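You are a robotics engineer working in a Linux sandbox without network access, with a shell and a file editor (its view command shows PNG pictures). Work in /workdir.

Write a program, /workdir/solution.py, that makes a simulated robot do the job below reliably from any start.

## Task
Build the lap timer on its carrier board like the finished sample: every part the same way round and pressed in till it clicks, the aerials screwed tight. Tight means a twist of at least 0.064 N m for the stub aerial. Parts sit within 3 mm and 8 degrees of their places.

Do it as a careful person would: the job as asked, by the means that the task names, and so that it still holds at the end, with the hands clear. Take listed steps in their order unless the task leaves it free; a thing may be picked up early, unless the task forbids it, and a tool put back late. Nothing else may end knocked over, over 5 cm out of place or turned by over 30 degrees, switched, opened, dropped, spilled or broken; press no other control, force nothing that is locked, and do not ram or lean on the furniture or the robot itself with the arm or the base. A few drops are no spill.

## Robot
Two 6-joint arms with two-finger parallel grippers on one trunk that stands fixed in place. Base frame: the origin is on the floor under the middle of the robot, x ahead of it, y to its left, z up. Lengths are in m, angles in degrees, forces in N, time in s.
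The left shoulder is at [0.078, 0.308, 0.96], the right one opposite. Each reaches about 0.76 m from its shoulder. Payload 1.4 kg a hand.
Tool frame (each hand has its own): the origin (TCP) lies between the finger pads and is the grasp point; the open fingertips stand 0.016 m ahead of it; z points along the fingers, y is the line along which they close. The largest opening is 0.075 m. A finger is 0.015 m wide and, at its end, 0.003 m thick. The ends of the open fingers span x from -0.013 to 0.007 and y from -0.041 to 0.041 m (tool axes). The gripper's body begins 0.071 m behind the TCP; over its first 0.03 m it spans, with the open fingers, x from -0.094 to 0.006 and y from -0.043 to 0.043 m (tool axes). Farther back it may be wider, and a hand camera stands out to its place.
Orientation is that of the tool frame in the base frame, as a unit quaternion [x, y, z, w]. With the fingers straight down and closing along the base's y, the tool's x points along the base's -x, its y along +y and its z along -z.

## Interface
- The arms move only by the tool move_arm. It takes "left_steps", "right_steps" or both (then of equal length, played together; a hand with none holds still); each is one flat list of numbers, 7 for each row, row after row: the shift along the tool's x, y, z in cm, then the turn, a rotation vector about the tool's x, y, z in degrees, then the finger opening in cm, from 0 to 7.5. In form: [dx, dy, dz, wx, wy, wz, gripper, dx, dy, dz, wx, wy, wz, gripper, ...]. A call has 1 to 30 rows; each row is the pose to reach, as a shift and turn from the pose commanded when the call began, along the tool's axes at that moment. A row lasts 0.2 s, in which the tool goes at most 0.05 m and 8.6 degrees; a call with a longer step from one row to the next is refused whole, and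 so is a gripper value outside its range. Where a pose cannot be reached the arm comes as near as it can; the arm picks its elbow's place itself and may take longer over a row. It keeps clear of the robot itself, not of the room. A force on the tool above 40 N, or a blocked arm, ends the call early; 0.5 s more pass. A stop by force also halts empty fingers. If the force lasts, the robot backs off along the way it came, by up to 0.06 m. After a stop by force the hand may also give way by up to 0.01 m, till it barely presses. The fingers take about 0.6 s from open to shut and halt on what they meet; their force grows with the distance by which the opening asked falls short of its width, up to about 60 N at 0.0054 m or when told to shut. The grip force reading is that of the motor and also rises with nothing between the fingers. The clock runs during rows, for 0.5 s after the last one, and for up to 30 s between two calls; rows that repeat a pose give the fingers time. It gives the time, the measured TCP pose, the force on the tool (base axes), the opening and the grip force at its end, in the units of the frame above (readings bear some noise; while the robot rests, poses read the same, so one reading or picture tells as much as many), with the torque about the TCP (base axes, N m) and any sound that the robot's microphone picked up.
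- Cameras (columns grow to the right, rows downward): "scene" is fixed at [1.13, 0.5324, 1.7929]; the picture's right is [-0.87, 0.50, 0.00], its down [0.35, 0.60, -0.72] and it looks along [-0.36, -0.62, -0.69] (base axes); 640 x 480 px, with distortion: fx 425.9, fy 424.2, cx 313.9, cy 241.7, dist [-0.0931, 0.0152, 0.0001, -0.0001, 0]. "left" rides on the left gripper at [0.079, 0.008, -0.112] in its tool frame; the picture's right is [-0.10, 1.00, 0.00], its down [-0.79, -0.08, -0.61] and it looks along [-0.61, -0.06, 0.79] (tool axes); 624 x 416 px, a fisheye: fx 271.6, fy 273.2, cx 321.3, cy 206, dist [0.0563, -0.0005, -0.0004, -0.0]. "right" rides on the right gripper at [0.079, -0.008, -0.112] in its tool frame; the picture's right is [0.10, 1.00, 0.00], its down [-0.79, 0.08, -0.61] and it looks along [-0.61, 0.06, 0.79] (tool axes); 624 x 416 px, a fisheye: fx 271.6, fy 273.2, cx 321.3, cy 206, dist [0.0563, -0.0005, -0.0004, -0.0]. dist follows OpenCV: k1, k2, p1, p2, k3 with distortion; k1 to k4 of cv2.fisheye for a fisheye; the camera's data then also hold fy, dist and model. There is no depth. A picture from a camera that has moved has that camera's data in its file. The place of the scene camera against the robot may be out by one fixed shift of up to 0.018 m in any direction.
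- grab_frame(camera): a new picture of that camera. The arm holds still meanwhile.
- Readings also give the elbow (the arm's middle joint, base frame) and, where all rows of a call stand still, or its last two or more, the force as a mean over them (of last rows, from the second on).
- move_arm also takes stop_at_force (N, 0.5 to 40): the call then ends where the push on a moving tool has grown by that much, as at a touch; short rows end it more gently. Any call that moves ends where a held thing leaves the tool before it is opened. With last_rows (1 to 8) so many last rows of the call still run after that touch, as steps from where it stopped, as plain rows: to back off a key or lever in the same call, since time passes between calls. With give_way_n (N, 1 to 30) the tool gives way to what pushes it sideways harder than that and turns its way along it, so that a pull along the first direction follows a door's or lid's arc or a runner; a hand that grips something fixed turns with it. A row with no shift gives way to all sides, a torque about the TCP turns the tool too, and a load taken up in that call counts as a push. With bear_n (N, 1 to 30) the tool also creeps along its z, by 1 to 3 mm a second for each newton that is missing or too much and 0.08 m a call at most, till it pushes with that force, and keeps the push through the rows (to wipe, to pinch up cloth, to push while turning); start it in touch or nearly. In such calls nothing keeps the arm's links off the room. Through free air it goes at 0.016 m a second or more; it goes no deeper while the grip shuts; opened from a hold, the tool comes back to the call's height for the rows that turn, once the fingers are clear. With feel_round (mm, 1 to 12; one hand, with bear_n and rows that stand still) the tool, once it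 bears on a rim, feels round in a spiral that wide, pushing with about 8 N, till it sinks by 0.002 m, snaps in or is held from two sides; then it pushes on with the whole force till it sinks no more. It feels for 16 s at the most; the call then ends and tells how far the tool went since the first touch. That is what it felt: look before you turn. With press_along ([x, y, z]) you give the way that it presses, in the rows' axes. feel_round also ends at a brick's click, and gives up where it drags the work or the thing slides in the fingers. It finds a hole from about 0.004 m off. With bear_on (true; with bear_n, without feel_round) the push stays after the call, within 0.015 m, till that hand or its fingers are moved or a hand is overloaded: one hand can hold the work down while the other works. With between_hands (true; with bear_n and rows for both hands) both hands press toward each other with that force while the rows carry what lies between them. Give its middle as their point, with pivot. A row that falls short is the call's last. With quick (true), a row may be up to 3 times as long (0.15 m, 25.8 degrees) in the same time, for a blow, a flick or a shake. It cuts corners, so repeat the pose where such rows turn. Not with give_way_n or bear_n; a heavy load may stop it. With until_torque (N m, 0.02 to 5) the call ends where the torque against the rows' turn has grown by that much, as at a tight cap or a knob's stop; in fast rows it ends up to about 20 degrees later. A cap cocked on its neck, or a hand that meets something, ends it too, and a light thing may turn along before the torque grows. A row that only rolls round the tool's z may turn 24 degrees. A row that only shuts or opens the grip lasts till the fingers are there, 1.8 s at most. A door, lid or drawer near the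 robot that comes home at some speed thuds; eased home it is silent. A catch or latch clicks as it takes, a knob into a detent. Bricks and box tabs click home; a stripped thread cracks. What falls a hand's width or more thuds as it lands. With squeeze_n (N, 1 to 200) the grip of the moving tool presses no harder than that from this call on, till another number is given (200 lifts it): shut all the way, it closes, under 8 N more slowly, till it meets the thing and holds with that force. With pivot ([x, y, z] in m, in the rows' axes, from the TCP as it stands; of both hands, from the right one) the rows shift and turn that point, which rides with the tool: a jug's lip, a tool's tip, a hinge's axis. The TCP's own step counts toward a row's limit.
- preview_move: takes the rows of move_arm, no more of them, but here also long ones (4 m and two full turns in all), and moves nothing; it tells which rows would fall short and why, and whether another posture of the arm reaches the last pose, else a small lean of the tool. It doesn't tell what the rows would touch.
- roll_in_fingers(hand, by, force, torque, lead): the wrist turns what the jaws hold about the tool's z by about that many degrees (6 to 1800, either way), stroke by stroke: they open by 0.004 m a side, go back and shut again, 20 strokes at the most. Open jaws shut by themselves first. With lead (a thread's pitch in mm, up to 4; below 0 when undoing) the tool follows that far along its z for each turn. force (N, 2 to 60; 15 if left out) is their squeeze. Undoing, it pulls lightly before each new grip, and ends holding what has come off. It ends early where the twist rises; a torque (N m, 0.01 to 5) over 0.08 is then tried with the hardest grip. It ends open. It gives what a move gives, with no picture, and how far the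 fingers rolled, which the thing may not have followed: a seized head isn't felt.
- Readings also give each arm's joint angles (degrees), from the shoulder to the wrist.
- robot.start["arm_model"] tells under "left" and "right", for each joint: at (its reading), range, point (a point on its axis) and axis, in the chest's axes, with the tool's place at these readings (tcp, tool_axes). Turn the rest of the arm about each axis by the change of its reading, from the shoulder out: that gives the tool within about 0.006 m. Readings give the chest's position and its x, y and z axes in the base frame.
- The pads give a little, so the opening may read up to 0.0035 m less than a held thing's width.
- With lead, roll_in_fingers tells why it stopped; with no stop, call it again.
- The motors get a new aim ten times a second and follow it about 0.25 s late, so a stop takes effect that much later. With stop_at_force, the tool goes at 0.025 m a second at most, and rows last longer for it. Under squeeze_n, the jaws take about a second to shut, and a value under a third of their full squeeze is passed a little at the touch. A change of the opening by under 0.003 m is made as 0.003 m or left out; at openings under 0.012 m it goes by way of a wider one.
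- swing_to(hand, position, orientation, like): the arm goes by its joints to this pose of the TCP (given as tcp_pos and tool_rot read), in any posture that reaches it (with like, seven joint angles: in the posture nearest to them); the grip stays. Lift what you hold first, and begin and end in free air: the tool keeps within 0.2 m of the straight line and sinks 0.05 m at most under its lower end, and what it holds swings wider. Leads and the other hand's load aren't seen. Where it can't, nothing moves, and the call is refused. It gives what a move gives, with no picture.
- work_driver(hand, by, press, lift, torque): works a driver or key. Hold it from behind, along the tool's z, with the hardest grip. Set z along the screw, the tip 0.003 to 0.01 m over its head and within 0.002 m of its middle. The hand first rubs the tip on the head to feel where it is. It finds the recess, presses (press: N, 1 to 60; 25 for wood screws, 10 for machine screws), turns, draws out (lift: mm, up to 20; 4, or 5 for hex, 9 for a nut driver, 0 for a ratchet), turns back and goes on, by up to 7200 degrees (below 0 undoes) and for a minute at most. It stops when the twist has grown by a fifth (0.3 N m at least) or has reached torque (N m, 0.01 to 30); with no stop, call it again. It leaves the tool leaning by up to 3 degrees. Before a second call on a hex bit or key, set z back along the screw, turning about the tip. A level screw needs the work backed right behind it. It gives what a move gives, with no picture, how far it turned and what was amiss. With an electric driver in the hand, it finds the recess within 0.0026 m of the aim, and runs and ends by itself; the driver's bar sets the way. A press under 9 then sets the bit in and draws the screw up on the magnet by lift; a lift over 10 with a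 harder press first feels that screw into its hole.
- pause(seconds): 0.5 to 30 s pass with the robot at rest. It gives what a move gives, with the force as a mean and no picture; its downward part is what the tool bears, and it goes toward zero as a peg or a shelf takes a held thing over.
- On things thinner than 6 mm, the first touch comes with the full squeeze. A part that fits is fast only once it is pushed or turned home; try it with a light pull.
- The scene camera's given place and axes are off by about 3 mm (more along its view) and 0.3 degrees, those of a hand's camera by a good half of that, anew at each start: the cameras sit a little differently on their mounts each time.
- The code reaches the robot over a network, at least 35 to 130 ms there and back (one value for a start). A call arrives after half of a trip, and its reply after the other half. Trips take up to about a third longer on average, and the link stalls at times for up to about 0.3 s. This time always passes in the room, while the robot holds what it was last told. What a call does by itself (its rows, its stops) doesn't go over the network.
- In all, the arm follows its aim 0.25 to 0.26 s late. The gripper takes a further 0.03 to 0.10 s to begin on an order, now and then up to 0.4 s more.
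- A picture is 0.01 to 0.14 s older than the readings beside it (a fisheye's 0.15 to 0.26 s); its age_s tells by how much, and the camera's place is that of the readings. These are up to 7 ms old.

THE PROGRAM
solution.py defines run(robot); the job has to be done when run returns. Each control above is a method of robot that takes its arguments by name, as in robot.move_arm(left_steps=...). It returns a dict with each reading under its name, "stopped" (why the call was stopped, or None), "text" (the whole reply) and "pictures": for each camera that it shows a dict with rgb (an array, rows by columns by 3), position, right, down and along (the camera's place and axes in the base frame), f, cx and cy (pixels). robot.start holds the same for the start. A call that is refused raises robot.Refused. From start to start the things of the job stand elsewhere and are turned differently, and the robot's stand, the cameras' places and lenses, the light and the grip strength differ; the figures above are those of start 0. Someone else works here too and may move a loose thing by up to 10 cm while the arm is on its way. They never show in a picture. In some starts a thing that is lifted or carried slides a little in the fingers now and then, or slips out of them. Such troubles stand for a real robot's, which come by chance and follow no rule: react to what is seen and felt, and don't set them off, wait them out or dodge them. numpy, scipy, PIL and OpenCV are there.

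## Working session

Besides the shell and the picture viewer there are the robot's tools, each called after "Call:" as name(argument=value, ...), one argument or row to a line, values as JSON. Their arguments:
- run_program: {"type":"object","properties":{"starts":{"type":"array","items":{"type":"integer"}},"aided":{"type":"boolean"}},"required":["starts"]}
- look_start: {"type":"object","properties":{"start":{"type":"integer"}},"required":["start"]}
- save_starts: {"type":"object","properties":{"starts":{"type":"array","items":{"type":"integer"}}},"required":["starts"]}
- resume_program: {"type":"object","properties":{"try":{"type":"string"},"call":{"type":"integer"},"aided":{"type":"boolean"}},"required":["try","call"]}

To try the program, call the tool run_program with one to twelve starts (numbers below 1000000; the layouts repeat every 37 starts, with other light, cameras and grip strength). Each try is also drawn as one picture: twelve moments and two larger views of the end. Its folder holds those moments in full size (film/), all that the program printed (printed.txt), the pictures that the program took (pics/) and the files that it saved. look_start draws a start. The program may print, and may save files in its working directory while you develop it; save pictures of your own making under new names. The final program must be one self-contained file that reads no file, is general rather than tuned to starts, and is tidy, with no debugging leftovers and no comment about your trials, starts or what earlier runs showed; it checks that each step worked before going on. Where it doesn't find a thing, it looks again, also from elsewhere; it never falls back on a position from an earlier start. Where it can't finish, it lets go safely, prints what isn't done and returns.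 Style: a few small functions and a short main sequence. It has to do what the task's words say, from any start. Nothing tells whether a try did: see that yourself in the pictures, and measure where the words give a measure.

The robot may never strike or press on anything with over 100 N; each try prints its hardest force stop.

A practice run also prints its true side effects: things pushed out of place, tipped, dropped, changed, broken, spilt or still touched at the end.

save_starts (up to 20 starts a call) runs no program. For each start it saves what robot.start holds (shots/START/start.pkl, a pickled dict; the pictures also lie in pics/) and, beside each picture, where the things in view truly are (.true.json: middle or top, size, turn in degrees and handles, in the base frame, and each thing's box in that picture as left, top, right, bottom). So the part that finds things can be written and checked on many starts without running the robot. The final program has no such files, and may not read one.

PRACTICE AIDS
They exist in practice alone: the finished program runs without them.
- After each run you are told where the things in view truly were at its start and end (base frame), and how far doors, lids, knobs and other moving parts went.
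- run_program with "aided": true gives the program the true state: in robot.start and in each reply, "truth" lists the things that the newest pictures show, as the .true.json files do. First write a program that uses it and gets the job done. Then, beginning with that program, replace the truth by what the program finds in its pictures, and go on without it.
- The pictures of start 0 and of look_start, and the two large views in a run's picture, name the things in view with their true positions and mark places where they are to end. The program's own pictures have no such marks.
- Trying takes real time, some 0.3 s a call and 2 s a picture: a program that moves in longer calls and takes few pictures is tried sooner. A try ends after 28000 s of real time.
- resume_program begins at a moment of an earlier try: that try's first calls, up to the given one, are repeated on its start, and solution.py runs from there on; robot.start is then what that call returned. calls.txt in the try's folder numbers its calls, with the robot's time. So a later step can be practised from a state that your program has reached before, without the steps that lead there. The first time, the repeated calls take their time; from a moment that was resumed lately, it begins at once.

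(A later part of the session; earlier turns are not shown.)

Call:
run_program(
  starts=[719,737,715,718,723,569,566,725,637,727,728,713],
)

```text
start 719: the program ran to its end; ended at 355 s after 131 calls; force stops 0; side effects: none; picture: runs/035_start719/film.png
truly, at the start (base frame, m): video receiver module middle [0.463, 0.089, 0.768], turned 177.0 degrees; video receiver module middle [0.474, -0.017, 0.768], turned 120.0 degrees; video receiver module middle [0.491, -0.078, 0.774], turned -90.0 degrees; video receiver module middle [0.633, -0.046, 0.768], turned 145.0 degrees; green processor module middle [0.541, -0.061, 0.771], turned -163.0 degrees; purple logger module middle [0.484, 0.043, 0.767], turned 9.0 degrees; blue display module middle [0.473, -0.394, 0.767], turned -8.0 degrees; red power module middle [0.437, -0.262, 0.77], turned 10.0 degrees; round buzzer middle [0.489, -0.157, 0.775], turned 18.0 degrees; yellow fuse middle [0.598, -0.093, 0.769], turned -125.0 degrees; round cell middle [0.674, 0.259, 0.778], turned 13.0 degrees; round cell middle [0.467, 0.188, 0.769], turned 72.0 degrees; stub aerial middle [0.472, 0.257, 0.776], turned 57.0 degrees; stub aerial middle [0.667, 0.299, 0.776], turned 84.0 degrees; stub aerial middle [0.436, 0.389, 0.766], turned 149.0 degrees; stub aerial middle [0.589, 0.261, 0.776], turned 20.0 degrees
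truly, at the end (base frame, m): video receiver module middle [0.463, 0.089, 0.768], turned 177.0 degrees; video receiver module middle [0.474, -0.017, 0.768], turned 120.0 degrees; video receiver module middle [0.491, -0.078, 0.774], turned -90.0 degrees; video receiver module middle [0.633, -0.046, 0.768], turned 145.0 degrees; green processor module middle [0.541, -0.061, 0.771], turned -163.0 degrees; purple logger module middle [0.484, 0.043, 0.767], turned 9.0 degrees; blue display module middle [0.473, -0.394, 0.767], turned -8.0 degrees; red power module middle [0.437, -0.262, 0.77], turned 10.0 degrees; round buzzer middle [0.489, -0.157, 0.775], turned 18.0 degrees; yellow fuse middle [0.659, 0.154, 0.781], turned 90.0 degrees; round cell middle [0.674, 0.259, 0.778], turned 13.0 degrees; round cell middle [0.467, 0.188, 0.769], turned 72.0 degrees; stub aerial middle [0.472, 0.257, 0.776], turned 57.0 degrees; stub aerial middle [0.667, 0.299, 0.776], turned 84.0 degrees; stub aerial middle [0.436, 0.389, 0.766], turned 149.0 degrees; stub aerial middle [0.589, 0.261, 0.776], turned 20.0 degrees

start 737: the program ran to its end; ended at 373 s after 130 calls; force stops 0; side effects: none; picture: runs/035_start737/film.png
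truly, at the start (base frame, m): video receiver module middle [0.505, -0.231, 0.774], turned -45.0 degrees; video receiver module middle [0.46, -0.157, 0.768], turned -153.0 degrees; video receiver module middle [0.459, -0.502, 0.768], turned -59.0 degrees; video receiver module middle [0.494, -0.329, 0.774], turned -93.0 degrees; green processor module middle [0.585, -0.222, 0.774], turned 161.0 degrees; purple logger module middle [0.466, -0.108, 0.767], turned -74.0 degrees; blue display module middle [0.563, -0.397, 0.773], turned -91.0 degrees; red power module middle [0.515, -0.512, 0.768], turned 104.0 degrees; round buzzer middle [0.497, -0.287, 0.775], turned -146.0 degrees; yellow fuse middle [0.456, -0.347, 0.771], turned -140.0 degrees; round cell middle [0.585, 0.185, 0.781], turned -90.0 degrees; round cell middle [0.517, 0.237, 0.78], turned -52.0 degrees; stub aerial middle [0.584, 0.241, 0.776], turned -56.0 degrees; stub aerial middle [0.663, 0.163, 0.776], turned -34.0 degrees; stub aerial middle [0.574, 0.119, 0.776], turned -81.0 degrees; stub aerial middle [0.477, -0.049, 0.766], turned 75.0 degrees
truly, at the end (base frame, m): video receiver module middle [0.505, -0.231, 0.774], turned -45.0 degrees; video receiver module middle [0.46, -0.157, 0.768], turned -153.0 degrees; video receiver module middle [0.459, -0.502, 0.768], turned -59.0 degrees; video receiver module middle [0.494, -0.329, 0.774], turned -93.0 degrees; green processor module middle [0.585, -0.222, 0.774], turned 161.0 degrees; purple logger module middle [0.501, -0.14, 0.767], turned -75.0 degrees; blue display module middle [0.563, -0.397, 0.773], turned -91.0 degrees; red power module middle [0.515, -0.512, 0.768], turned 104.0 degrees; round buzzer middle [0.497, -0.287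, 0.775], turned -146.0 degrees; yellow fuse middle [0.455, -0.348, 0.77], turned -144.0 degrees; round cell middle [0.567, 0.184, 0.781], turned -93.0 degrees; round cell middle [0.504, 0.239, 0.78], turned -55.0 degrees; stub aerial middle [0.571, 0.237, 0.777], turned -66.0 degrees; stub aerial middle [0.495, -0.383, 0.772], turned 149.0 degrees; stub aerial middle [0.504, -0.439, 0.773], turned -30.0 degrees; stub aerial middle [0.476, -0.044, 0.766], turned -120.0 degrees

start 715: the program ran to its end; ended at 349 s after 136 calls; force stops 0; side effects: none; picture: runs/035_start715/film.png
truly, at the start (base frame, m): video receiver module middle [0.59, -0.13, 0.774], turned -165.0 degrees; video receiver module middle [0.521, -0.368, 0.774], turned -14.0 degrees; video receiver module middle [0.468, 0.063, 0.768], turned 123.0 degrees; video receiver module middle [0.459, -0.158, 0.771], turned 113.0 degrees; green processor module middle [0.513, -0.288, 0.774], turned 26.0 degrees; purple logger module middle [0.458, -0.01, 0.767], turned 80.0 degrees; blue display module middle [0.492, -0.428, 0.767], turned 150.0 degrees; red power module middle [0.496, -0.066, 0.768], turned -118.0 degrees; round buzzer middle [0.435, -0.228, 0.769], turned -105.0 degrees; yellow fuse middle [0.493, -0.11, 0.772], turned -84.0 degrees; round cell middle [0.585, 0.285, 0.781], turned -90.0 degrees; round cell middle [0.513, 0.351, 0.779], turned 11.0 degrees; stub aerial middle [0.568, 0.367, 0.776], turned -32.0 degrees; stub aerial middle [0.563, 0.224, 0.776], turned 35.0 degrees; stub aerial middle [0.475, 0.202, 0.776], turned 16.0 degrees; stub aerial middle [0.566, 0.177, 0.766], turned -107.0 degrees
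truly, at the end (base frame, m): video receiver module middle [0.59, -0.13, 0.774], turned -165.0 degrees; video receiver module middle [0.521, -0.368, 0.774], turned -14.0 degrees; video receiver module middle [0.631, 0.077, 0.779], turned -90.0 degrees; video receiver module middle [0.459, -0.158, 0.771], turned 113.0 degrees; green processor module middle [0.513, -0.288, 0.774], turned 26.0 degrees; purple logger module middle [0.458, -0.01, 0.767], turned 80.0 degrees; blue display module middle [0.492, -0.428, 0.767], turned 150.0 degrees; red power module middle [0.496, -0.066, 0.768], turned -118.0 degrees; round buzzer middle [0.435, -0.228, 0.769], turned -105.0 degrees; round cell middle [0.585, 0.285, 0.781], turned -90.0 degrees; round cell middle [0.513, 0.351, 0.779], turned 11.0 degrees; stub aerial middle [0.568, 0.367, 0.776], turned -29.0 degrees; stub aerial middle [0.563, 0.224, 0.776], turned 35.0 degrees; stub aerial middle [0.475, 0.202, 0.776], turned 16.0 degrees; stub aerial middle [0.566, 0.177, 0.766], turned -107.0 degrees; red key cap middle [0.551, 0.018, 0.781], turned -62.0 degrees

start 718: the program ran to its end; ended at 346 s after 131 calls; force stops 0; side effects: none; picture: runs/035_start718/film.png
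truly, at the start (base frame, m): video receiver module middle [0.488, 0.084, 0.768], turned 68.0 degrees; video receiver module middle [0.555, -0.117, 0.774], turned 98.0 degrees; video receiver module middle [0.49, 0.022, 0.768], turned 167.0 degrees; video receiver module middle [0.439, -0.245, 0.768], turned -176.0 degrees; green processor module middle [0.628, -0.113, 0.769], turned 33.0 degrees; purple logger module middle [0.469, -0.364, 0.773], turned -45.0 degrees; blue display module middle [0.473, -0.068, 0.767], turned -122.0 degrees; red power module middle [0.441, -0.153, 0.768], turned -148.0 degrees; round buzzer middle [0.496, -0.45, 0.769], turned 108.0 degrees; yellow fuse middle [0.429, -0.352, 0.766], turned -7.0 degrees; round cell middle [0.469, 0.134, 0.769], turned 164.0 degrees; round cell middle [0.435, 0.338, 0.769], turned 68.0 degrees; stub aerial middle [0.649, 0.332, 0.776], turned -80.0 degrees; stub aerial middle [0.476, 0.317, 0.776], turned -111.0 degrees; stub aerial middle [0.599, 0.186, 0.766], turned -154.0 degrees; stub aerial middle [0.531, 0.259, 0.778], turned 3.0 degrees
truly, at the end (base frame, m): video receiver module middle [0.488, 0.084, 0.768], turned 68.0 degrees; video receiver module middle [0.555, -0.117, 0.774], turned 98.0 degrees; video receiver module middle [0.49, 0.022, 0.768], turned 167.0 degrees; video receiver module middle [0.439, -0.245, 0.768], turned -176.0 degrees; green processor module middle [0.569, 0.054, 0.779], turned -90.0 degrees; purple logger module middle [0.469, -0.364, 0.773], turned -45.0 degrees; blue display module middle [0.473, -0.068, 0.767], turned -122.0 degrees; red power module middle [0.441, -0.153, 0.768], turned -148.0 degrees; round buzzer middle [0.496, -0.45, 0.769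], turned 108.0 degrees; yellow fuse middle [0.429, -0.352, 0.766], turned -7.0 degrees; round cell middle [0.469, 0.134, 0.769], turned 164.0 degrees; round cell middle [0.435, 0.338, 0.769], turned 68.0 degrees; stub aerial middle [0.649, 0.332, 0.776], turned -80.0 degrees; stub aerial middle [0.476, 0.317, 0.776], turned -111.0 degrees; stub aerial middle [0.599, 0.186, 0.766], turned -154.0 degrees; stub aerial middle [0.531, 0.259, 0.778], turned 3.0 degrees

start 723: the program ran to its end; ended at 541 s after 244 calls; force stops 0; side effects: none; picture: runs/035_start723/film.png
truly, at the start (base frame, m): video receiver module middle [0.439, -0.355, 0.768], turned -135.0 degrees; video receiver module middle [0.578, -0.212, 0.774], turned -87.0 degrees; video receiver module middle [0.486, -0.193, 0.774], turned 8.0 degrees; video receiver module middle [0.601, -0.144, 0.771], turned 99.0 degrees; green processor module middle [0.572, -0.266, 0.774], turned -94.0 degrees; purple logger module middle [0.535, -0.175, 0.773], turned 169.0 degrees; blue display module middle [0.502, -0.498, 0.767], turned -103.0 degrees; red power module middle [0.434, -0.258, 0.768], turned 60.0 degrees; round buzzer middle [0.439, -0.203, 0.769], turned 160.0 degrees; yellow fuse middle [0.525, -0.228, 0.772], turned -175.0 degrees; round cell middle [0.586, 0.198, 0.781], turned 95.0 degrees; round cell middle [0.467, 0.298, 0.779], turned -141.0 degrees; stub aerial middle [0.703, 0.169, 0.766], turned -166.0 degrees; stub aerial middle [0.524, 0.163, 0.776], turned 178.0 degrees; stub aerial middle [0.552, 0.133, 0.766], turned -116.0 degrees; stub aerial middle [0.497, 0.064, 0.766], turned 164.0 degrees
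truly, at the end (base frame, m): video receiver module middle [0.439, -0.355, 0.768], turned -135.0 degrees; video receiver module middle [0.578, -0.212, 0.774], turned -87.0 degrees; video receiver module middle [0.486, -0.193, 0.774], turned 8.0 degrees; video receiver module middle [0.601, -0.144, 0.771], turned 99.0 degrees; green processor module middle [0.572, -0.266, 0.774], turned -94.0 degrees; purple logger module middle [0.535, -0.175, 0.773], turned 169.0 degrees; red power module middle [0.434, -0.258, 0.768], turned 60.0 degrees; round buzzer middle [0.439, -0.203, 0.769], turned 160.0 degrees; yellow fuse middle [0.525, -0.228, 0.772], turned -175.0 degrees; round cell middle [0.585, 0.197, 0.781], turned 94.0 degrees; round cell middle [0.466, 0.299, 0.779], turned -141.0 degrees; stub aerial middle [0.457, 0.116, 0.767], turned 150.0 degrees; stub aerial middle [0.656, -0.028, 0.801], turned 153.0 degrees; stub aerial middle [0.471, -0.03, 0.767], turned -149.0 degrees; stub aerial middle [0.497, 0.064, 0.766], turned 164.0 degrees; red key cap middle [0.548, 0.317, 0.775], turned -118.0 degrees

start 569: the program ran to its end; ended at 342 s after 107 calls; force stops 0; side effects: none; picture: runs/035_start569/film.png
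truly, at the start (base frame, m): video receiver module middle [0.487, -0.195, 0.768], turned -165.0 degrees; video receiver module middle [0.709, -0.101, 0.768], turned 142.0 degrees; video receiver module middle [0.534, 0.058, 0.768], turned 101.0 degrees; video receiver module middle [0.496, 0.108, 0.768], turned 56.0 degrees; green processor module middle [0.484, -0.057, 0.768], turned -175.0 degrees; purple logger module middle [0.56, -0.266, 0.773], turned 50.0 degrees; blue display module middle [0.487, -0.293, 0.767], turned -86.0 degrees; red power module middle [0.655, -0.17, 0.768], turned -67.0 degrees; round buzzer middle [0.51, -0.421, 0.769], turned -25.0 degrees; yellow fuse middle [0.543, -0.49, 0.766], turned -159.0 degrees; round cell middle [0.551, 0.23, 0.779], turned -170.0 degrees; round cell middle [0.584, 0.362, 0.779], turned -91.0 degrees; stub aerial middle [0.669, 0.296, 0.776], turned -33.0 degrees; stub aerial middle [0.529, 0.188, 0.766], turned -103.0 degrees; stub aerial middle [0.546, 0.12, 0.766], turned 103.0 degrees; stub aerial middle [0.536, -0.028, 0.766], turned -132.0 degrees
truly, at the end (base frame, m): video receiver module middle [0.487, -0.195, 0.768], turned -165.0 degrees; video receiver module middle [0.657, -0.101, 0.768], turned -12.0 degrees; video receiver module middle [0.534, 0.058, 0.768], turned 101.0 degrees; video receiver module middle [0.496, 0.108, 0.768], turned 56.0 degrees; green processor module middle [0.484, -0.057, 0.768], turned -175.0 degrees; purple logger module middle [0.56, -0.266, 0.773], turned 50.0 degrees; blue display module middle [0.487, -0.293, 0.767], turned -86.0 degrees; red power module middle [0.655, -0.17, 0.768], turned -67.0 degrees; round buzzer middle [0.51, -0.421, 0.769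], turned -25.0 degrees; round cell middle [0.551, 0.23, 0.779], turned -170.0 degrees; round cell middle [0.584, 0.362, 0.779], turned -91.0 degrees; stub aerial middle [0.669, 0.296, 0.776], turned -33.0 degrees; stub aerial middle [0.529, 0.188, 0.766], turned -103.0 degrees; stub aerial middle [0.546, 0.12, 0.766], turned 103.0 degrees; stub aerial middle [0.536, -0.028, 0.766], turned -132.0 degrees; red key cap middle [0.496, 0.366, 0.765], turned 143.0 degrees

start 566: the program ran to its end; ended at 347 s after 135 calls; force stops 0; side effects: none; picture: runs/035_start566/film.png
truly, at the start (base frame, m): video receiver module middle [0.438, -0.037, 0.768], turned -160.0 degrees; video receiver module middle [0.585, 0.006, 0.771], turned -44.0 degrees; video receiver module middle [0.438, -0.197, 0.768], turned 113.0 degrees; video receiver module middle [0.467, 0.102, 0.768], turned 29.0 degrees; green processor module middle [0.485, -0.121, 0.774], turned -158.0 degrees; purple logger module middle [0.509, -0.352, 0.767], turned -91.0 degrees; blue display module middle [0.643, -0.02, 0.768], turned -112.0 degrees; red power module middle [0.48, 0.049, 0.768], turned 80.0 degrees; round buzzer middle [0.529, -0.19, 0.775], turned -30.0 degrees; yellow fuse middle [0.466, -0.311, 0.766], turned 131.0 degrees; round cell middle [0.584, 0.322, 0.779], turned 127.0 degrees; round cell middle [0.533, 0.355, 0.781], turned -93.0 degrees; stub aerial middle [0.498, 0.229, 0.766], turned 134.0 degrees; stub aerial middle [0.558, 0.443, 0.776], turned 78.0 degrees; stub aerial middle [0.48, 0.177, 0.766], turned 54.0 degrees; stub aerial middle [0.628, 0.31, 0.776], turned 155.0 degrees
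truly, at the end (base frame, m): video receiver module middle [0.631, 0.177, 0.779], turned -90.0 degrees; video receiver module middle [0.585, 0.006, 0.771], turned -44.0 degrees; video receiver module middle [0.438, -0.197, 0.768], turned 113.0 degrees; video receiver module middle [0.467, 0.102, 0.768], turned 29.0 degrees; green processor module middle [0.485, -0.121, 0.774], turned -158.0 degrees; purple logger module middle [0.509, -0.352, 0.767], turned -91.0 degrees; blue display module middle [0.643, -0.02, 0.768], turned -112.0 degrees; red power module middle [0.46, 0.041, 0.768], turned -120.0 degrees; round buzzer middle [0.529, -0.19, 0.775], turned -30.0 degrees; yellow fuse middle [0.466, -0.311, 0.766], turned 131.0 degrees; round cell middle [0.584, 0.322, 0.779], turned 127.0 degrees; round cell middle [0.533, 0.355, 0.781], turned -93.0 degrees; stub aerial middle [0.498, 0.229, 0.766], turned 134.0 degrees; stub aerial middle [0.558, 0.443, 0.777], turned 78.0 degrees; stub aerial middle [0.48, 0.177, 0.766], turned 54.0 degrees; stub aerial middle [0.628, 0.31, 0.776], turned 157.0 degrees

start 725: the program ran to its end; ended at 443 s after 185 calls; force stops 0; side effects: none; picture: runs/035_start725/film.png
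truly, at the start (base frame, m): video receiver module middle [0.448, -0.148, 0.774], turned -91.0 degrees; video receiver module middle [0.563, -0.159, 0.768], turned -8.0 degrees; video receiver module middle [0.425, 0.04, 0.768], turned 49.0 degrees; video receiver module middle [0.426, -0.046, 0.768], turned 21.0 degrees; green processor module middle [0.459, -0.206, 0.774], turned 34.0 degrees; purple logger module middle [0.453, -0.424, 0.767], turned 29.0 degrees; blue display module middle [0.513, -0.297, 0.773], turned -91.0 degrees; red power module middle [0.386, -0.161, 0.768], turned 179.0 degrees; round buzzer middle [0.396, -0.094, 0.769], turned 27.0 degrees; yellow fuse middle [0.407, -0.419, 0.766], turned -22.0 degrees; round cell middle [0.52, 0.346, 0.779], turned -97.0 degrees; round cell middle [0.48, 0.172, 0.769], turned 1.0 degrees; stub aerial middle [0.64, 0.205, 0.766], turned -47.0 degrees; stub aerial middle [0.464, 0.332, 0.776], turned -30.0 degrees; stub aerial middle [0.375, 0.323, 0.766], turned -139.0 degrees; stub aerial middle [0.403, 0.379, 0.766], turned 120.0 degrees
truly, at the end (base frame, m): video receiver module middle [0.448, -0.148, 0.774], turned -91.0 degrees; video receiver module middle [0.563, -0.159, 0.768], turned -8.0 degrees; video receiver module middle [0.425, 0.04, 0.768], turned 49.0 degrees; video receiver module middle [0.426, -0.046, 0.768], turned 21.0 degrees; green processor module middle [0.459, -0.206, 0.774], turned 34.0 degrees; purple logger module middle [0.453, -0.424, 0.767], turned 29.0 degrees; blue display module middle [0.513, -0.297, 0.773], turned -91.0 degrees; red power module middle [0.386, -0.161, 0.768], turned 179.0 degrees; round buzzer middle [0.396, -0.094, 0.769], turned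 27.0 degrees; yellow fuse middle [0.407, -0.419, 0.766], turned -22.0 degrees; round cell middle [0.52, 0.346, 0.779], turned -97.0 degrees; round cell middle [0.48, 0.172, 0.769], turned 1.0 degrees; stub aerial middle [0.64, 0.205, 0.766], turned -47.0 degrees; stub aerial middle [0.464, 0.332, 0.776], turned -30.0 degrees; stub aerial middle [0.375, 0.323, 0.766], turned -139.0 degrees; stub aerial middle [0.403, 0.379, 0.766], turned 120.0 degrees

start 637: the program ran to its end; ended at 335 s after 135 calls; force stops 0; side effects: none; picture: runs/035_start637/film.png
truly, at the start (base frame, m): video receiver module middle [0.461, -0.439, 0.771], turned -118.0 degrees; video receiver module middle [0.423, -0.069, 0.768], turned 78.0 degrees; video receiver module middle [0.453, -0.141, 0.77], turned -89.0 degrees; video receiver module middle [0.441, -0.232, 0.774], turned -92.0 degrees; green processor module middle [0.554, -0.181, 0.772], turned 90.0 degrees; purple logger module middle [0.39, -0.259, 0.767], turned -18.0 degrees; blue display module middle [0.623, -0.144, 0.767], turned 7.0 degrees; red power module middle [0.406, -0.489, 0.768], turned 124.0 degrees; round buzzer middle [0.399, -0.202, 0.769], turned -52.0 degrees; yellow fuse middle [0.392, -0.349, 0.766], turned -34.0 degrees; round cell middle [0.42, 0.07, 0.769], turned -88.0 degrees; round cell middle [0.518, 0.178, 0.779], turned 11.0 degrees; stub aerial middle [0.574, 0.122, 0.766], turned 94.0 degrees; stub aerial middle [0.471, 0.306, 0.776], turned -163.0 degrees; stub aerial middle [0.517, 0.297, 0.776], turned 74.0 degrees; stub aerial middle [0.391, 0.227, 0.766], turned -16.0 degrees
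truly, at the end (base frame, m): video receiver module middle [0.461, -0.439, 0.771], turned -118.0 degrees; video receiver module middle [0.423, -0.069, 0.768], turned 78.0 degrees; video receiver module middle [0.453, -0.141, 0.77], turned -89.0 degrees; video receiver module middle [0.581, 0.027, 0.779], turned -90.0 degrees; green processor module middle [0.554, -0.181, 0.772], turned 90.0 degrees; purple logger module middle [0.39, -0.259, 0.767], turned -18.0 degrees; blue display module middle [0.623, -0.144, 0.767], turned 7.0 degrees; red power module middle [0.446, -0.388, 0.774], turned -90.0 degrees; round buzzer middle [0.399, -0.202, 0.769], turned -52.0 degrees; yellow fuse middle [0.392, -0.349, 0.766], turned -34.0 degrees; round cell middle [0.42, 0.07, 0.769], turned -88.0 degrees; round cell middle [0.518, 0.178, 0.779], turned 11.0 degrees; stub aerial middle [0.574, 0.122, 0.766], turned 94.0 degrees; stub aerial middle [0.47, 0.307, 0.776], turned 141.0 degrees; stub aerial middle [0.518, 0.298, 0.776], turned 55.0 degrees; stub aerial middle [0.391, 0.227, 0.766], turned -16.0 degrees

start 727: the program ran to its end; ended at 356 s after 136 calls; force stops 0; side effects: none; picture: runs/035_start727/film.png
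truly, at the start (base frame, m): video receiver module middle [0.488, -0.044, 0.768], turned 59.0 degrees; video receiver module middle [0.51, -0.34, 0.774], turned 7.0 degrees; video receiver module middle [0.443, -0.155, 0.768], turned 95.0 degrees; video receiver module middle [0.521, -0.489, 0.768], turned 0.0 degrees; green processor module middle [0.441, -0.361, 0.768], turned -177.0 degrees; purple logger module middle [0.5, -0.173, 0.773], turned -176.0 degrees; blue display module middle [0.471, -0.1, 0.767], turned 67.0 degrees; red power module middle [0.503, -0.387, 0.774], turned -92.0 degrees; round buzzer middle [0.465, -0.421, 0.775], turned 148.0 degrees; yellow fuse middle [0.68, -0.161, 0.766], turned -84.0 degrees; round cell middle [0.585, 0.235, 0.781], turned -90.0 degrees; round cell middle [0.571, 0.316, 0.779], turned 147.0 degrees; stub aerial middle [0.479, 0.027, 0.766], turned 116.0 degrees; stub aerial middle [0.445, 0.182, 0.766], turned 87.0 degrees; stub aerial middle [0.616, 0.16, 0.776], turned -18.0 degrees; stub aerial middle [0.594, -0.135, 0.766], turned 36.0 degrees
truly, at the end (base frame, m): video receiver module middle [0.631, 0.027, 0.779], turned -89.0 degrees; video receiver module middle [0.443, -0.155, 0.768], turned 95.0 degrees; video receiver module middle [0.521, -0.489, 0.768], turned 0.0 degrees; green processor module middle [0.441, -0.361, 0.768], turned -177.0 degrees; purple logger module middle [0.5, -0.173, 0.773], turned -176.0 degrees; red power module middle [0.503, -0.387, 0.774], turned -92.0 degrees; round buzzer middle [0.465, -0.421, 0.775], turned 148.0 degrees; yellow fuse middle [0.68, -0.161, 0.766], turned -84.0 degrees; round cell middle [0.585, 0.235, 0.781], turned -90.0 degrees; round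 cell middle [0.571, 0.316, 0.779], turned 147.0 degrees; stub aerial middle [0.479, 0.027, 0.766], turned 116.0 degrees; stub aerial middle [0.445, 0.182, 0.766], turned 87.0 degrees; stub aerial middle [0.616, 0.16, 0.776], turned -18.0 degrees; stub aerial middle [0.594, -0.135, 0.766], turned 37.0 degrees; red key cap middle [0.551, -0.032, 0.781], turned 11.0 degrees; menu knob middle [0.551, -0.093, 0.786], turned -44.0 degrees

start 728: the program ran to its end; ended at 351 s after 135 calls; force stops 0; side effects: none; picture: runs/035_start728/film.png
truly, at the start (base frame, m): video receiver module middle [0.443, -0.182, 0.771], turned -65.0 degrees; video receiver module middle [0.547, -0.226, 0.774], turned -87.0 degrees; video receiver module middle [0.491, 0.035, 0.768], turned 96.0 degrees; video receiver module middle [0.547, -0.148, 0.771], turned -165.0 degrees; green processor module middle [0.654, -0.15, 0.768], turned -109.0 degrees; purple logger module middle [0.501, -0.217, 0.773], turned -30.0 degrees; blue display module middle [0.469, -0.438, 0.767], turned -162.0 degrees; red power module middle [0.46, -0.357, 0.774], turned -8.0 degrees; round buzzer middle [0.509, -0.367, 0.775], turned -85.0 degrees; yellow fuse middle [0.481, -0.17, 0.772], turned -136.0 degrees; round cell middle [0.589, 0.195, 0.779], turned 3.0 degrees; round cell middle [0.449, 0.302, 0.769], turned 87.0 degrees; stub aerial middle [0.601, 0.308, 0.776], turned 166.0 degrees; stub aerial middle [0.51, 0.14, 0.766], turned -173.0 degrees; stub aerial middle [0.438, 0.104, 0.766], turned 64.0 degrees; stub aerial middle [0.434, 0.166, 0.766], turned -132.0 degrees
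truly, at the end (base frame, m): video receiver module middle [0.443, -0.182, 0.771], turned -65.0 degrees; video receiver module middle [0.547, -0.227, 0.774], turned -87.0 degrees; video receiver module middle [0.491, 0.035, 0.768], turned 96.0 degrees; video receiver module middle [0.462, -0.105, 0.768], turned -152.0 degrees; green processor module middle [0.654, -0.15, 0.768], turned -109.0 degrees; purple logger module middle [0.501, -0.218, 0.773], turned -30.0 degrees; blue display module middle [0.469, -0.438, 0.767], turned -162.0 degrees; red power module middle [0.46, -0.358, 0.774], turned -8.0 degrees; round buzzer middle [0.509, -0.368, 0.775], turned -85.0 degrees; yellow fuse middle [0.481, -0.171, 0.772], turned -136.0 degrees; round cell middle [0.587, 0.068, 0.782], turned -90.0 degrees; round cell middle [0.449, 0.302, 0.769], turned 87.0 degrees; stub aerial middle [0.601, 0.31, 0.777], turned 87.0 degrees; stub aerial middle [0.51, 0.14, 0.766], turned -173.0 degrees; stub aerial middle [0.438, 0.104, 0.766], turned 64.0 degrees; stub aerial middle [0.434, 0.166, 0.766], turned -132.0 degrees

start 713: the program ran to its end; ended at 350 s after 142 calls; force stops 0; side effects: none; picture: runs/035_start713/film.png
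truly, at the start (base frame, m): video receiver module middle [0.49, -0.184, 0.774], turned -95.0 degrees; video receiver module middle [0.437, -0.24, 0.768], turned -76.0 degrees; video receiver module middle [0.662, -0.144, 0.768], turned -48.0 degrees; video receiver module middle [0.464, -0.094, 0.768], turned -99.0 degrees; green processor module middle [0.572, -0.197, 0.774], turned -12.0 degrees; purple logger module middle [0.496, -0.029, 0.767], turned -104.0 degrees; blue display module middle [0.565, -0.344, 0.773], turned -91.0 degrees; red power module middle [0.518, -0.487, 0.768], turned -68.0 degrees; round buzzer middle [0.434, -0.321, 0.769], turned -119.0 degrees; yellow fuse middle [0.492, -0.296, 0.772], turned -72.0 degrees; round cell middle [0.621, 0.308, 0.779], turned 98.0 degrees; round cell middle [0.535, 0.318, 0.779], turned 38.0 degrees; stub aerial middle [0.631, 0.21, 0.776], turned 15.0 degrees; stub aerial middle [0.505, 0.074, 0.766], turned -59.0 degrees; stub aerial middle [0.443, 0.301, 0.766], turned -92.0 degrees; stub aerial middle [0.47, 0.059, 0.766], turned -101.0 degrees
truly, at the end (base frame, m): video receiver module middle [0.632, -0.028, 0.779], turned -91.0 degrees; video receiver module middle [0.437, -0.24, 0.768], turned -76.0 degrees; video receiver module middle [0.715, -0.135, 0.768], turned -43.0 degrees; video receiver module middle [0.464, -0.094, 0.768], turned -99.0 degrees; green processor module middle [0.572, -0.197, 0.774], turned -12.0 degrees; purple logger module middle [0.496, -0.029, 0.767], turned -104.0 degrees; blue display module middle [0.565, -0.344, 0.773], turned -91.0 degrees; red power module middle [0.518, -0.487, 0.768], turned -68.0 degrees; round buzzer middle [0.434, -0.321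, 0.769], turned -119.0 degrees; yellow fuse middle [0.492, -0.296, 0.772], turned -72.0 degrees; round cell middle [0.621, 0.308, 0.779], turned 98.0 degrees; round cell middle [0.535, 0.318, 0.779], turned 38.0 degrees; stub aerial middle [0.631, 0.209, 0.776], turned -33.0 degrees; stub aerial middle [0.505, 0.074, 0.766], turned -59.0 degrees; stub aerial middle [0.443, 0.301, 0.766], turned -92.0 degrees; stub aerial middle [0.47, 0.059, 0.766], turned -101.0 degrees
```

```bash
cd /workdir; for s in 719 737 715 718 723 569 566 725 637 727 728 713; do echo "=== $s"; grep -E "JOBS|DRAG|TROUBLE|DONE|INSTALL| take |ABANDON|BLOCKER|SEARCH|Error" runs/035_start$s/trace.txt | cut -c1-200 | head -34; done
```

```text
=== 719
[42 97 496/73] JOBS [('fuse', array([  -3.8, -193.4]))]
[42 97 496/73] INSTALL fuse [58. 54.  0.]
[44 130 588/87]   DRAG fuse [  10.2 -201.    -5.1] yaw 138 tilt 72 q0.32 right p32 y40 l0 [-22.2  61.1   0. ] tip [  9.4 -14.1  -0.2] cost 13
[52 161 628/87] TROUBLE the hand did not get down to the fuse 
[54 165 657/100]   DRAG fuse [  -2.4 -190.    -7.5] yaw 137 tilt 88 q0.55 right p32 y-0 l-0 [ 11.3 -64.    0. ] tip [ 1.1 18.1  0.3] cost 7
[62 194 704/101] TROUBLE the fuse lay badly and was dragged aside 
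[64 199 733/108]  take fuse [   3.  -267.4   -6.1] yaw 91 tilt 90 q0.50 right p30 y1 l0 cost 20.8
[82 238 835/124]  take fuse [-146.7  -86.3   -6. ] yaw -150 tilt 90 q0.84 left p-40 y-150 l-0 cost 15.1
[106 304 965/130] DONE True
[106 304 965/130] INSTALL red key cap [-50.  -32.    4.8]
[108 307 978/135]  take red key cap [-87.3 201.    3.6] yaw -20 tilt 0 q0.84 left p30 y40 l0 cost 4.0
[131 355 1093/139] DONE True
[131 355 1093/139] INSTALL menu knob [-50. -93.   8.]
[131 355 1093/139] DONE False
[131 355 1093/139] INSTALL video receiver [30. 27.  0.]
[131 355 1093/139] DONE False
[131 355 1093/139] INSTALL power module [-10. -93.   0.]
[131 355 1093/139] DONE False
[131 355 1093/139] INSTALL buzzer [ 58. -54.   0.]
[131 355 1093/139] DONE False
=== 737
[42 99 488/81] JOBS [('stub aerial', array([ 56.1, 211.8]))]
[42 99 488/81] INSTALL stub aerial [ 58.  -27.    5.9]
[44 131 574/92]   DRAG stub aerial [ 62.8 208.7   4.8] yaw -102 tilt 90 q0.71 left p40 y-20 l-0 [-49.8 -41.8   0. ] tip [28.  19.2  0.6] cost 15
[51 152 597/92] TROUBLE the hand did not get down to the stub aerial 
[53 156 691/132]   DRAG stub aerial [ 50.6 140.1  -5.2] yaw 178 tilt 90 q0.49 left p48 y0 l-0 [-64.  -11.3   0. ] tip [38.3  6.2  5. ] cost 43
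[59 194 742/133] TROUBLE the stub aerial does not lie as it did 
[61 198 795/154]  take stub aerial [ 32.5 194.8   5.9] yaw -119 tilt 89 q0.75 left p-1 y61 l-28 cost 45.4
[80 255 893/161]  take stub aerial [-47.4 167.3   5.3] yaw 2 tilt 90 q0.41 right p50 y2 l-0 cost 28.2
[97 289 969/170]  take stub aerial [-112.1  117.8   -5.1] yaw -121 tilt 90 q1.02 right p25 y59 l-0 cost 17.3
[115 331 1069/191]  take stub aerial [-123.5    0.9   -4.9] yaw 75 tilt 90 q0.99 left p30 y-105 l0 cost 16.3
[130 373 1137/194] DONE False
[130 373 1137/194] INSTALL red key cap [-50.  -32.    4.8]
[130 373 1137/194] DONE False
[130 373 1137/194] INSTALL menu knob [-50. -93.   8.]
[130 373 1137/194] DONE False
[130 373 1137/194] INSTALL video receiver [30. 27.  0.]
[130 373 1137/194] DONE False
[130 373 1137/194] INSTALL power module [-10. -93.   0.]
[130 373 1137/194] DONE False
[130 373 1137/194] INSTALL fuse [58. 54.  0.]
[130 373 1137/194] DONE False
[130 373 1137/194] INSTALL buzzer [ 58. -54.   0.]
[130 373 1137/194] DONE False
=== 715
[42 100 583/96] JOBS [('red key cap', array([ 73.2, 162. ]))]
[42 100 583/96] INSTALL red key cap [-50.  -32.    4.8]
[44 132 636/100]  take red key cap [ 76.  161.   -6.1] yaw -26 tilt 0 q0.36 left p35 y4 l0 cost 10.2
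[67 177 757/106] DONE True
[67 177 757/106] INSTALL menu knob [-50. -93.   8.]
[70 188 784/114]  take menu knob [-163.3   78.    -3.3] yaw 16 tilt 0 q0.50 right p25 y46 l0 cost 2.2
[93 236 886/119] DONE True
[93 236 886/119] INSTALL video receiver [30. 27.  0.]
[96 256 932/136]  take video receiver [-132.4   12.3   -4.3] yaw -147 tilt 0 q0.87 left p0 y33 l-0 cost 11.8
[113 299 1021/149]  take video receiver [-136.9   -3.8   -4. ] yaw 59 tilt 1 q0.89 left p34 y59 l-0 cost 4.0
[136 349 1135/155] DONE True
[136 349 1135/155] INSTALL power module [-10. -93.   0.]
[136 349 1135/155] DONE False
[136 349 1135/155] INSTALL fuse [58. 54.  0.]
[136 349 1135/155] DONE False
[136 349 1135/155] INSTALL buzzer [ 58. -54.   0.]
[136 349 1135/155] DONE False
=== 718
[42 101 526/79] JOBS [('processor', array([  24. , -164.3]))]
[42 101 526/79] INSTALL processor [-32.   4.   0.]
[45 139 604/93]   DRAG processor [  28.9 -161.    -3.7] yaw 124 tilt 1 q0.42 right p40 y20 l-0 [-18.8   6.8   0. ] tip [ 38.1 -11.2   0.2] cost 7
[53 167 646/94] TROUBLE the processor lay badly and was dragged aside 
[55 172 674/107]   DRAG processor [  13.5 -161.9   -3.6] yaw 117 tilt 1 q0.49 right p24 y20 l0 [15.3 12.9  0. ] tip [-12.6 -12.6  -1. ] cost 5
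[63 201 718/108] TROUBLE the processor lay badly and was dragged aside 
[65 206 747/118]  take processor [  36.4 -144.6   -4. ] yaw 123 tilt 0 q0.47 right p45 y33 l-0 cost 19.8
[82 243 823/123]  take processor [ -82.4 -386.6    1.5] yaw -0 tilt 1 q0.72 right p40 y-0 l0 cost 5.1
[105 289 921/126] DONE True
[105 289 921/126] INSTALL red key cap [-50.  -32.    4.8]
[108 298 940/131]  take red key cap [-72.1 319.6   3.7] yaw -34 tilt 0 q1.05 left p25 y-79 l-0 cost 2.3
[131 345 1055/135] DONE True
[131 345 1055/135] INSTALL menu knob [-50. -93.   8.]
[131 345 1055/135] DONE False
[131 345 1055/135] INSTALL video receiver [30. 27.  0.]
[131 345 1055/135] DONE False
[131 345 1055/135] INSTALL power module [-10. -93.   0.]
[131 345 1055/135] DONE False
[131 345 1055/135] INSTALL fuse [58. 54.  0.]
[131 345 1055/135] DONE False
[131 345 1055/135] INSTALL buzzer [ 58. -54.   0.]
[131 345 1055/135] DONE False
=== 723
[42 97 647/107] JOBS [('stub aerial', array([ 98.4, 169.3])), ('cell', array([-13.5, 196.1]))]
[42 97 647/107] INSTALL stub aerial [ 58.  -27.    5.9]
[44 129 712/120]   DRAG stub aerial [105.5 165.1  -6.5] yaw -77 tilt 93 q0.40 left p48 y0 l0 [-18.8  -6.8   0. ] tip [ 3.3  0.  10.9] cost 163
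[52 157 758/120] TROUBLE the stub aerial lay badly and was dragged aside 
[54 160 815/149] TROUBLE the stub aerial cannot be reached where it lies 
[56 192 858/157]  take stub aerial [105.3 168.8  -1.9] yaw -74 tilt 90 q0.41 left p-13 y106 l-29 cost 40.9
[74 231 944/168]  take stub aerial [-48.6 132.8  -5.2] yaw -27 tilt 90 q0.70 left p19 y-27 l15 cost 40.4
[92 269 1016/174]  take stub aerial [-79.5 162.9   5. ] yaw 87 tilt 90 q0.96 left p-30 y87 l0 cost 10.3
[244 541 1585/205] DONE True
[244 541 1585/205] INSTALL cell [-14.  100.5  10.8]
[244 541 1585/205] DONE False
[244 541 1585/205] INSTALL red key cap [-50.  -32.    4.8]
[244 541 1585/205] DONE False
[244 541 1585/205] INSTALL menu knob [-50. -93.   8.]
[244 541 1585/205] DONE False
[244 541 1585/205] INSTALL video receiver [30. 27.  0.]
[244 541 1585/205] DONE False
[244 541 1585/205] INSTALL power module [-10. -93.   0.]
[244 541 1585/205] DONE False
[244 541 1585/205] INSTALL fuse [58. 54.  0.]
[244 541 1585/205] DONE False
[244 541 1585/205] INSTALL buzzer [ 58. -54.   0.]
[244 541 1585/205] DONE False
=== 569
[42 97 681/121] JOBS [('video receiver', array([  55.4, -151.8])), ('green key cap', array([ -9.6, 119.4]))]
[42 97 681/121] INSTALL video receiver [ 30. -27.   0.]
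[45 135 759/133]   DRAG video receiver [  59.3 -150.4   -4. ] yaw -129 tilt 0 q0.69 right p48 y20 l-0 [-19.7  -3.5   0. ] tip [ 3.1  1.1 11.4] cost 160
[54 164 812/134] TROUBLE the video receiver lay badly and was dragged aside 
[56 169 846/146]   DRAG video receiver [  58.4 -148.8   -4.2] yaw -131 tilt 0 q0.63 right p48 y20 l-0 [-20.   0.   0.] tip [ 3.1  1.1 11.3] cost 160
[64 195 883/147] TROUBLE the video receiver lay badly and was dragged aside 
[66 200 933/166]   DRAG video receiver [  61.9 -152.8   -3.8] yaw -128 tilt 0 q0.30 right p48 y20 l0 [-20.   0.   0.] tip [ 3.1  1.1 11.4] cost 160
[75 238 984/167] TROUBLE the video receiver lay badly and was dragged aside 
[77 243 1017/183]   DRAG video receiver [  56.1 -145.7   -1. ] yaw 145 tilt 64 q0.57 right p48 y20 l0 [-20.   0.   0.] tip [ 3.1  1.1 17.4] cost 159
[86 275 1065/185] TROUBLE the video receiver lay badly and was dragged aside 
[88 280 1090/197]   DRAG video receiver [  34.4 -133.3   -3.9] yaw -115 tilt 175 q0.34 right p48 y20 l-0 [-19.7   3.5   0. ] tip [31.9 -3.9  0.1] cost 14
[97 310 1139/198] TROUBLE the video receiver lay badly and was dragged aside 
[99 316 1162/210]   DRAG video receiver [  17.1 -128.6   -4.3] yaw -106 tilt 179 q0.58 right p40 y20 l-0 [-10.  -17.3   0. ] tip [ 3.6  1.3 11.1] cost 157
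[107 342 1202/211] TROUBLE the video receiver lay badly and was dragged aside 
[107 342 1202/211] DONE False
[107 342 1202/211] INSTALL green key cap [-50.  -61.    4.8]
[107 342 1202/211] DONE False
[107 342 1202/211] INSTALL red key cap [-50.  -32.    4.8]
[107 342 1202/211] DONE False
[107 342 1202/211] INSTALL menu knob [-50. -93.   8.]
[107 342 1202/211] DONE False
[107 342 1202/211] INSTALL power module [-10. -93.   0.]
[107 342 1202/211] DONE False
[107 342 1202/211] INSTALL fuse [58. 54.  0.]
[107 342 1202/211] DONE False
[107 342 1202/211] INSTALL buzzer [ 58. -54.   0.]
[107 342 1202/211] DONE False
=== 566
[42 101 512/81] JOBS []
[42 101 512/81] INSTALL red key cap [-50.  -32.    4.8]
[44 128 563/85]  take red key cap [-114.5  192.8    3.8] yaw 10 tilt 0 q1.17 left p-10 y115 l0 cost 1.8
[68 183 694/90] DONE True
[68 183 694/90] INSTALL menu knob [-50. -93.   8.]
[70 189 713/95]  take menu knob [-123.6  125.8   -3.7] yaw 32 tilt 0 q0.92 left p25 y-73 l-0 cost 1.9
[93 237 836/100] DONE True
[93 237 836/100] INSTALL video receiver [30. 27.  0.]
[95 250 893/119]  take video receiver [-161.9 -186.4   -2.6] yaw -70 tilt 0 q0.60 left p30 y-70 l-0 cost 13.1
[118 303 1012/125] DONE True
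[118 303 1012/125] INSTALL power module [-10. -93.   0.]
[120 309 1036/137]  take power module [-121.  -103.5   -4.1] yaw 168 tilt 0 q0.72 left p0 y78 l0 cost 12.0
[135 347 1105/139] DONE False
[135 347 1105/139] INSTALL fuse [58. 54.  0.]
[135 347 1105/139] DONE False
[135 347 1105/139] INSTALL buzzer [ 58. -54.   0.]
[135 347 1105/139] DONE False
=== 725
[42 101 453/86] JOBS [('green key cap', array([ -3.7, 120.8]))]
[42 101 453/86] INSTALL green key cap [-50.  -61.    4.8]
[44 133 714/135]  take green key cap [ -3.2 121.2  -5.9] yaw 14 tilt 180 q0.50 left p-15 y89 l-0 cost 42.1
[61 195 827/140]  take green key cap [-104.2  190.2    5.7] yaw 30 tilt 90 q0.90 left p-25 y30 l-0 cost 9.4
[84 238 931/143] DONE True
[84 238 931/143] INSTALL red key cap [-50.  -32.    4.8]
[86 242 951/147]  take red key cap [-125.1  111.4   -6.1] yaw 6 tilt 0 q1.04 left p0 y-129 l-0 cost 1.4
[110 300 1089/153] DONE True
[110 300 1089/153] INSTALL menu knob [-50. -93.   8.]
[112 304 1101/156]  take menu knob [-165.7  226.6   -3.7] yaw -33 tilt 0 q0.91 left p25 y-18 l0 cost 2.4
[177 428 1436/172]   ABANDON w18.5 [-52.7 -93.3  39.7]
[185 443 1465/173] TROUBLE the menu knob did not go into its socket 
[185 443 1465/173] DONE False
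[185 443 1465/173] INSTALL video receiver [30. 27.  0.]
[185 443 1465/173] DONE False
[185 443 1465/173] INSTALL power module [-10. -93.   0.]
[185 443 1465/173] DONE False
[185 443 1465/173] INSTALL fuse [58. 54.  0.]
[185 443 1465/173] DONE False
[185 443 1465/173] INSTALL buzzer [ 58. -54.   0.]
[185 443 1465/173] DONE False
=== 637
[42 100 705/130] JOBS []
[42 100 705/130] INSTALL red key cap [-50.  -32.    4.8]
[44 132 760/138]  take red key cap [  0.8 299.9   3.7] yaw -5 tilt 0 q0.82 left p25 y25 l0 cost 2.8
[67 182 890/143] DONE True
[67 182 890/143] INSTALL menu knob [-50. -93.   8.]
[70 192 913/147]  take menu knob [-141.8  127.7   -3.4] yaw 2 tilt 0 q0.43 right p25 y77 l0 cost 1.9
[93 237 1022/151] DONE True
[93 237 1022/151] INSTALL video receiver [30. 27.  0.]
[95 248 1053/163]  take video receiver [-110.7 -233.7    2.5] yaw -2 tilt 0 q0.84 right p40 y-2 l-0 cost 4.7
[118 297 1182/168] DONE True
[118 297 1182/168] INSTALL power module [-10. -93.   0.]
[120 306 1206/178]  take power module [-144.8 -490.4   -3.6] yaw -147 tilt 1 q0.92 right p-1 y-57 l0 cost 9.6
[135 335 1261/179] DONE False
[135 335 1261/179] INSTALL fuse [58. 54.  0.]
[135 335 1261/179] DONE False
[135 335 1261/179] INSTALL buzzer [ 58. -54.   0.]
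[135 335 1261/179] DONE False
=== 727
[42 99 625/101] JOBS []
[42 99 625/101] INSTALL red key cap [-50.  -32.    4.8]
[45 138 667/106]  take red key cap [-170.    36.2   -6.3] yaw 2 tilt 0 q1.10 right p25 y-28 l0 cost 2.3
[68 185 784/110] DONE True
[68 185 784/110] INSTALL menu knob [-50. -93.   8.]
[70 190 810/118]  take menu knob [-130.8  124.4   -3.5] yaw -12 tilt 0 q0.41 right p35 y78 l0 cost 2.9
[93 239 915/123] DONE True
[93 239 915/123] INSTALL video receiver [30. 27.  0.]
[95 255 970/143]  take video receiver [ -91.  -339.7    2. ] yaw 97 tilt 1 q0.87 right p-1 y97 l1 cost 13.7
[113 308 1077/158]  take video receiver [-144.   -13.8   -4.5] yaw -61 tilt 1 q0.75 left p45 y-61 l-1 cost 5.9
[136 356 1197/164] DONE True
[136 356 1197/164] INSTALL power module [-10. -93.   0.]
[136 356 1197/164] DONE False
[136 356 1197/164] INSTALL fuse [58. 54.  0.]
[136 356 1197/164] DONE False
[136 356 1197/164] INSTALL buzzer [ 58. -54.   0.]
[136 356 1197/164] DONE False
=== 728
[42 98 439/83] JOBS [('cell', array([-11.3, 193.1]))]
[42 98 439/83] INSTALL cell [-14.  100.5  10.8]
[44 130 487/87]  take cell [-12.  194.3   7.6] yaw 3 tilt 91 q0.70 left p24 y2 l15 cost 6.1
[62 168 575/89] DONE True
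[62 168 575/89] INSTALL red key cap [-50.  -32.    4.8]
[64 172 600/93]  take red key cap [  0.7 160.2   3.8] yaw -25 tilt 1 q0.97 left p29 y-40 l-0 cost 2.7
[89 224 756/99] DONE True
[89 224 756/99] INSTALL menu knob [-50. -93.   8.]
[92 234 776/102]  take menu knob [-160.8  -23.9   -3.4] yaw 5 tilt 0 q0.71 right p-10 y140 l0 cost 1.1
[116 286 912/108] DONE True
[116 286 912/108] INSTALL video receiver [30. 27.  0.]
[119 310 995/129]  take video receiver [ -56.7 -143.1    1.6] yaw -65 tilt 1 q0.53 right p-1 y115 l0 cost 13.4
[135 351 1070/131] DONE False
[135 351 1070/131] INSTALL power module [-10. -93.   0.]
[135 351 1070/131] DONE False
[135 351 1070/131] INSTALL fuse [58. 54.  0.]
[135 351 1070/131] DONE False
[135 351 1070/131] INSTALL buzzer [ 58. -54.   0.]
[135 351 1070/131] DONE False
=== 713
[42 92 497/78] JOBS [('video receiver', array([  58.2, -144.6]))]
[42 92 497/78] INSTALL video receiver [ 30. -27.   0.]
[47 136 574/85] TROUBLE the video receiver is not where it was 
[51 150 617/94] TROUBLE the video receiver is not where it was 
[53 156 635/97]  take video receiver [-111.1 -184.5    1.8] yaw -5 tilt 0 q0.76 right p45 y-5 l-0 cost 5.0
[76 200 753/102] DONE True
[76 200 753/102] INSTALL red key cap [-50.  -32.    4.8]
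[79 209 779/111]  take red key cap [-28.1 134.4  -6.3] yaw -2 tilt 0 q0.63 left p30 y-77 l-0 cost 21.1
[83 226 801/111]   ABANDON w23.6 [-17.8 129.7  18.1]
[86 229 805/111] TROUBLE the hand did not get down to the red key cap 
[90 239 840/120] TROUBLE the red key cap is not where it was 
[92 248 858/126]  take red key cap [-31.2 134.3  -6.1] yaw 9 tilt 0 q0.69 left p40 y-81 l-0 cost 14.7
[116 297 972/131] DONE True
[116 297 972/131] INSTALL menu knob [-50. -93.   8.]
[119 307 993/135]  take menu knob [-166.3   30.7   -3.5] yaw 16 tilt 0 q0.56 right p20 y-14 l0 cost 1.5
[142 350 1093/138] DONE True
[142 350 1093/138] INSTALL power module [-10. -93.   0.]
[142 350 1093/138] DONE False
[142 350 1093/138] INSTALL fuse [58. 54.  0.]
[142 350 1093/138] DONE False
[142 350 1093/138] INSTALL buzzer [ 58. -54.   0.]
[142 350 1093/138] DONE False
```

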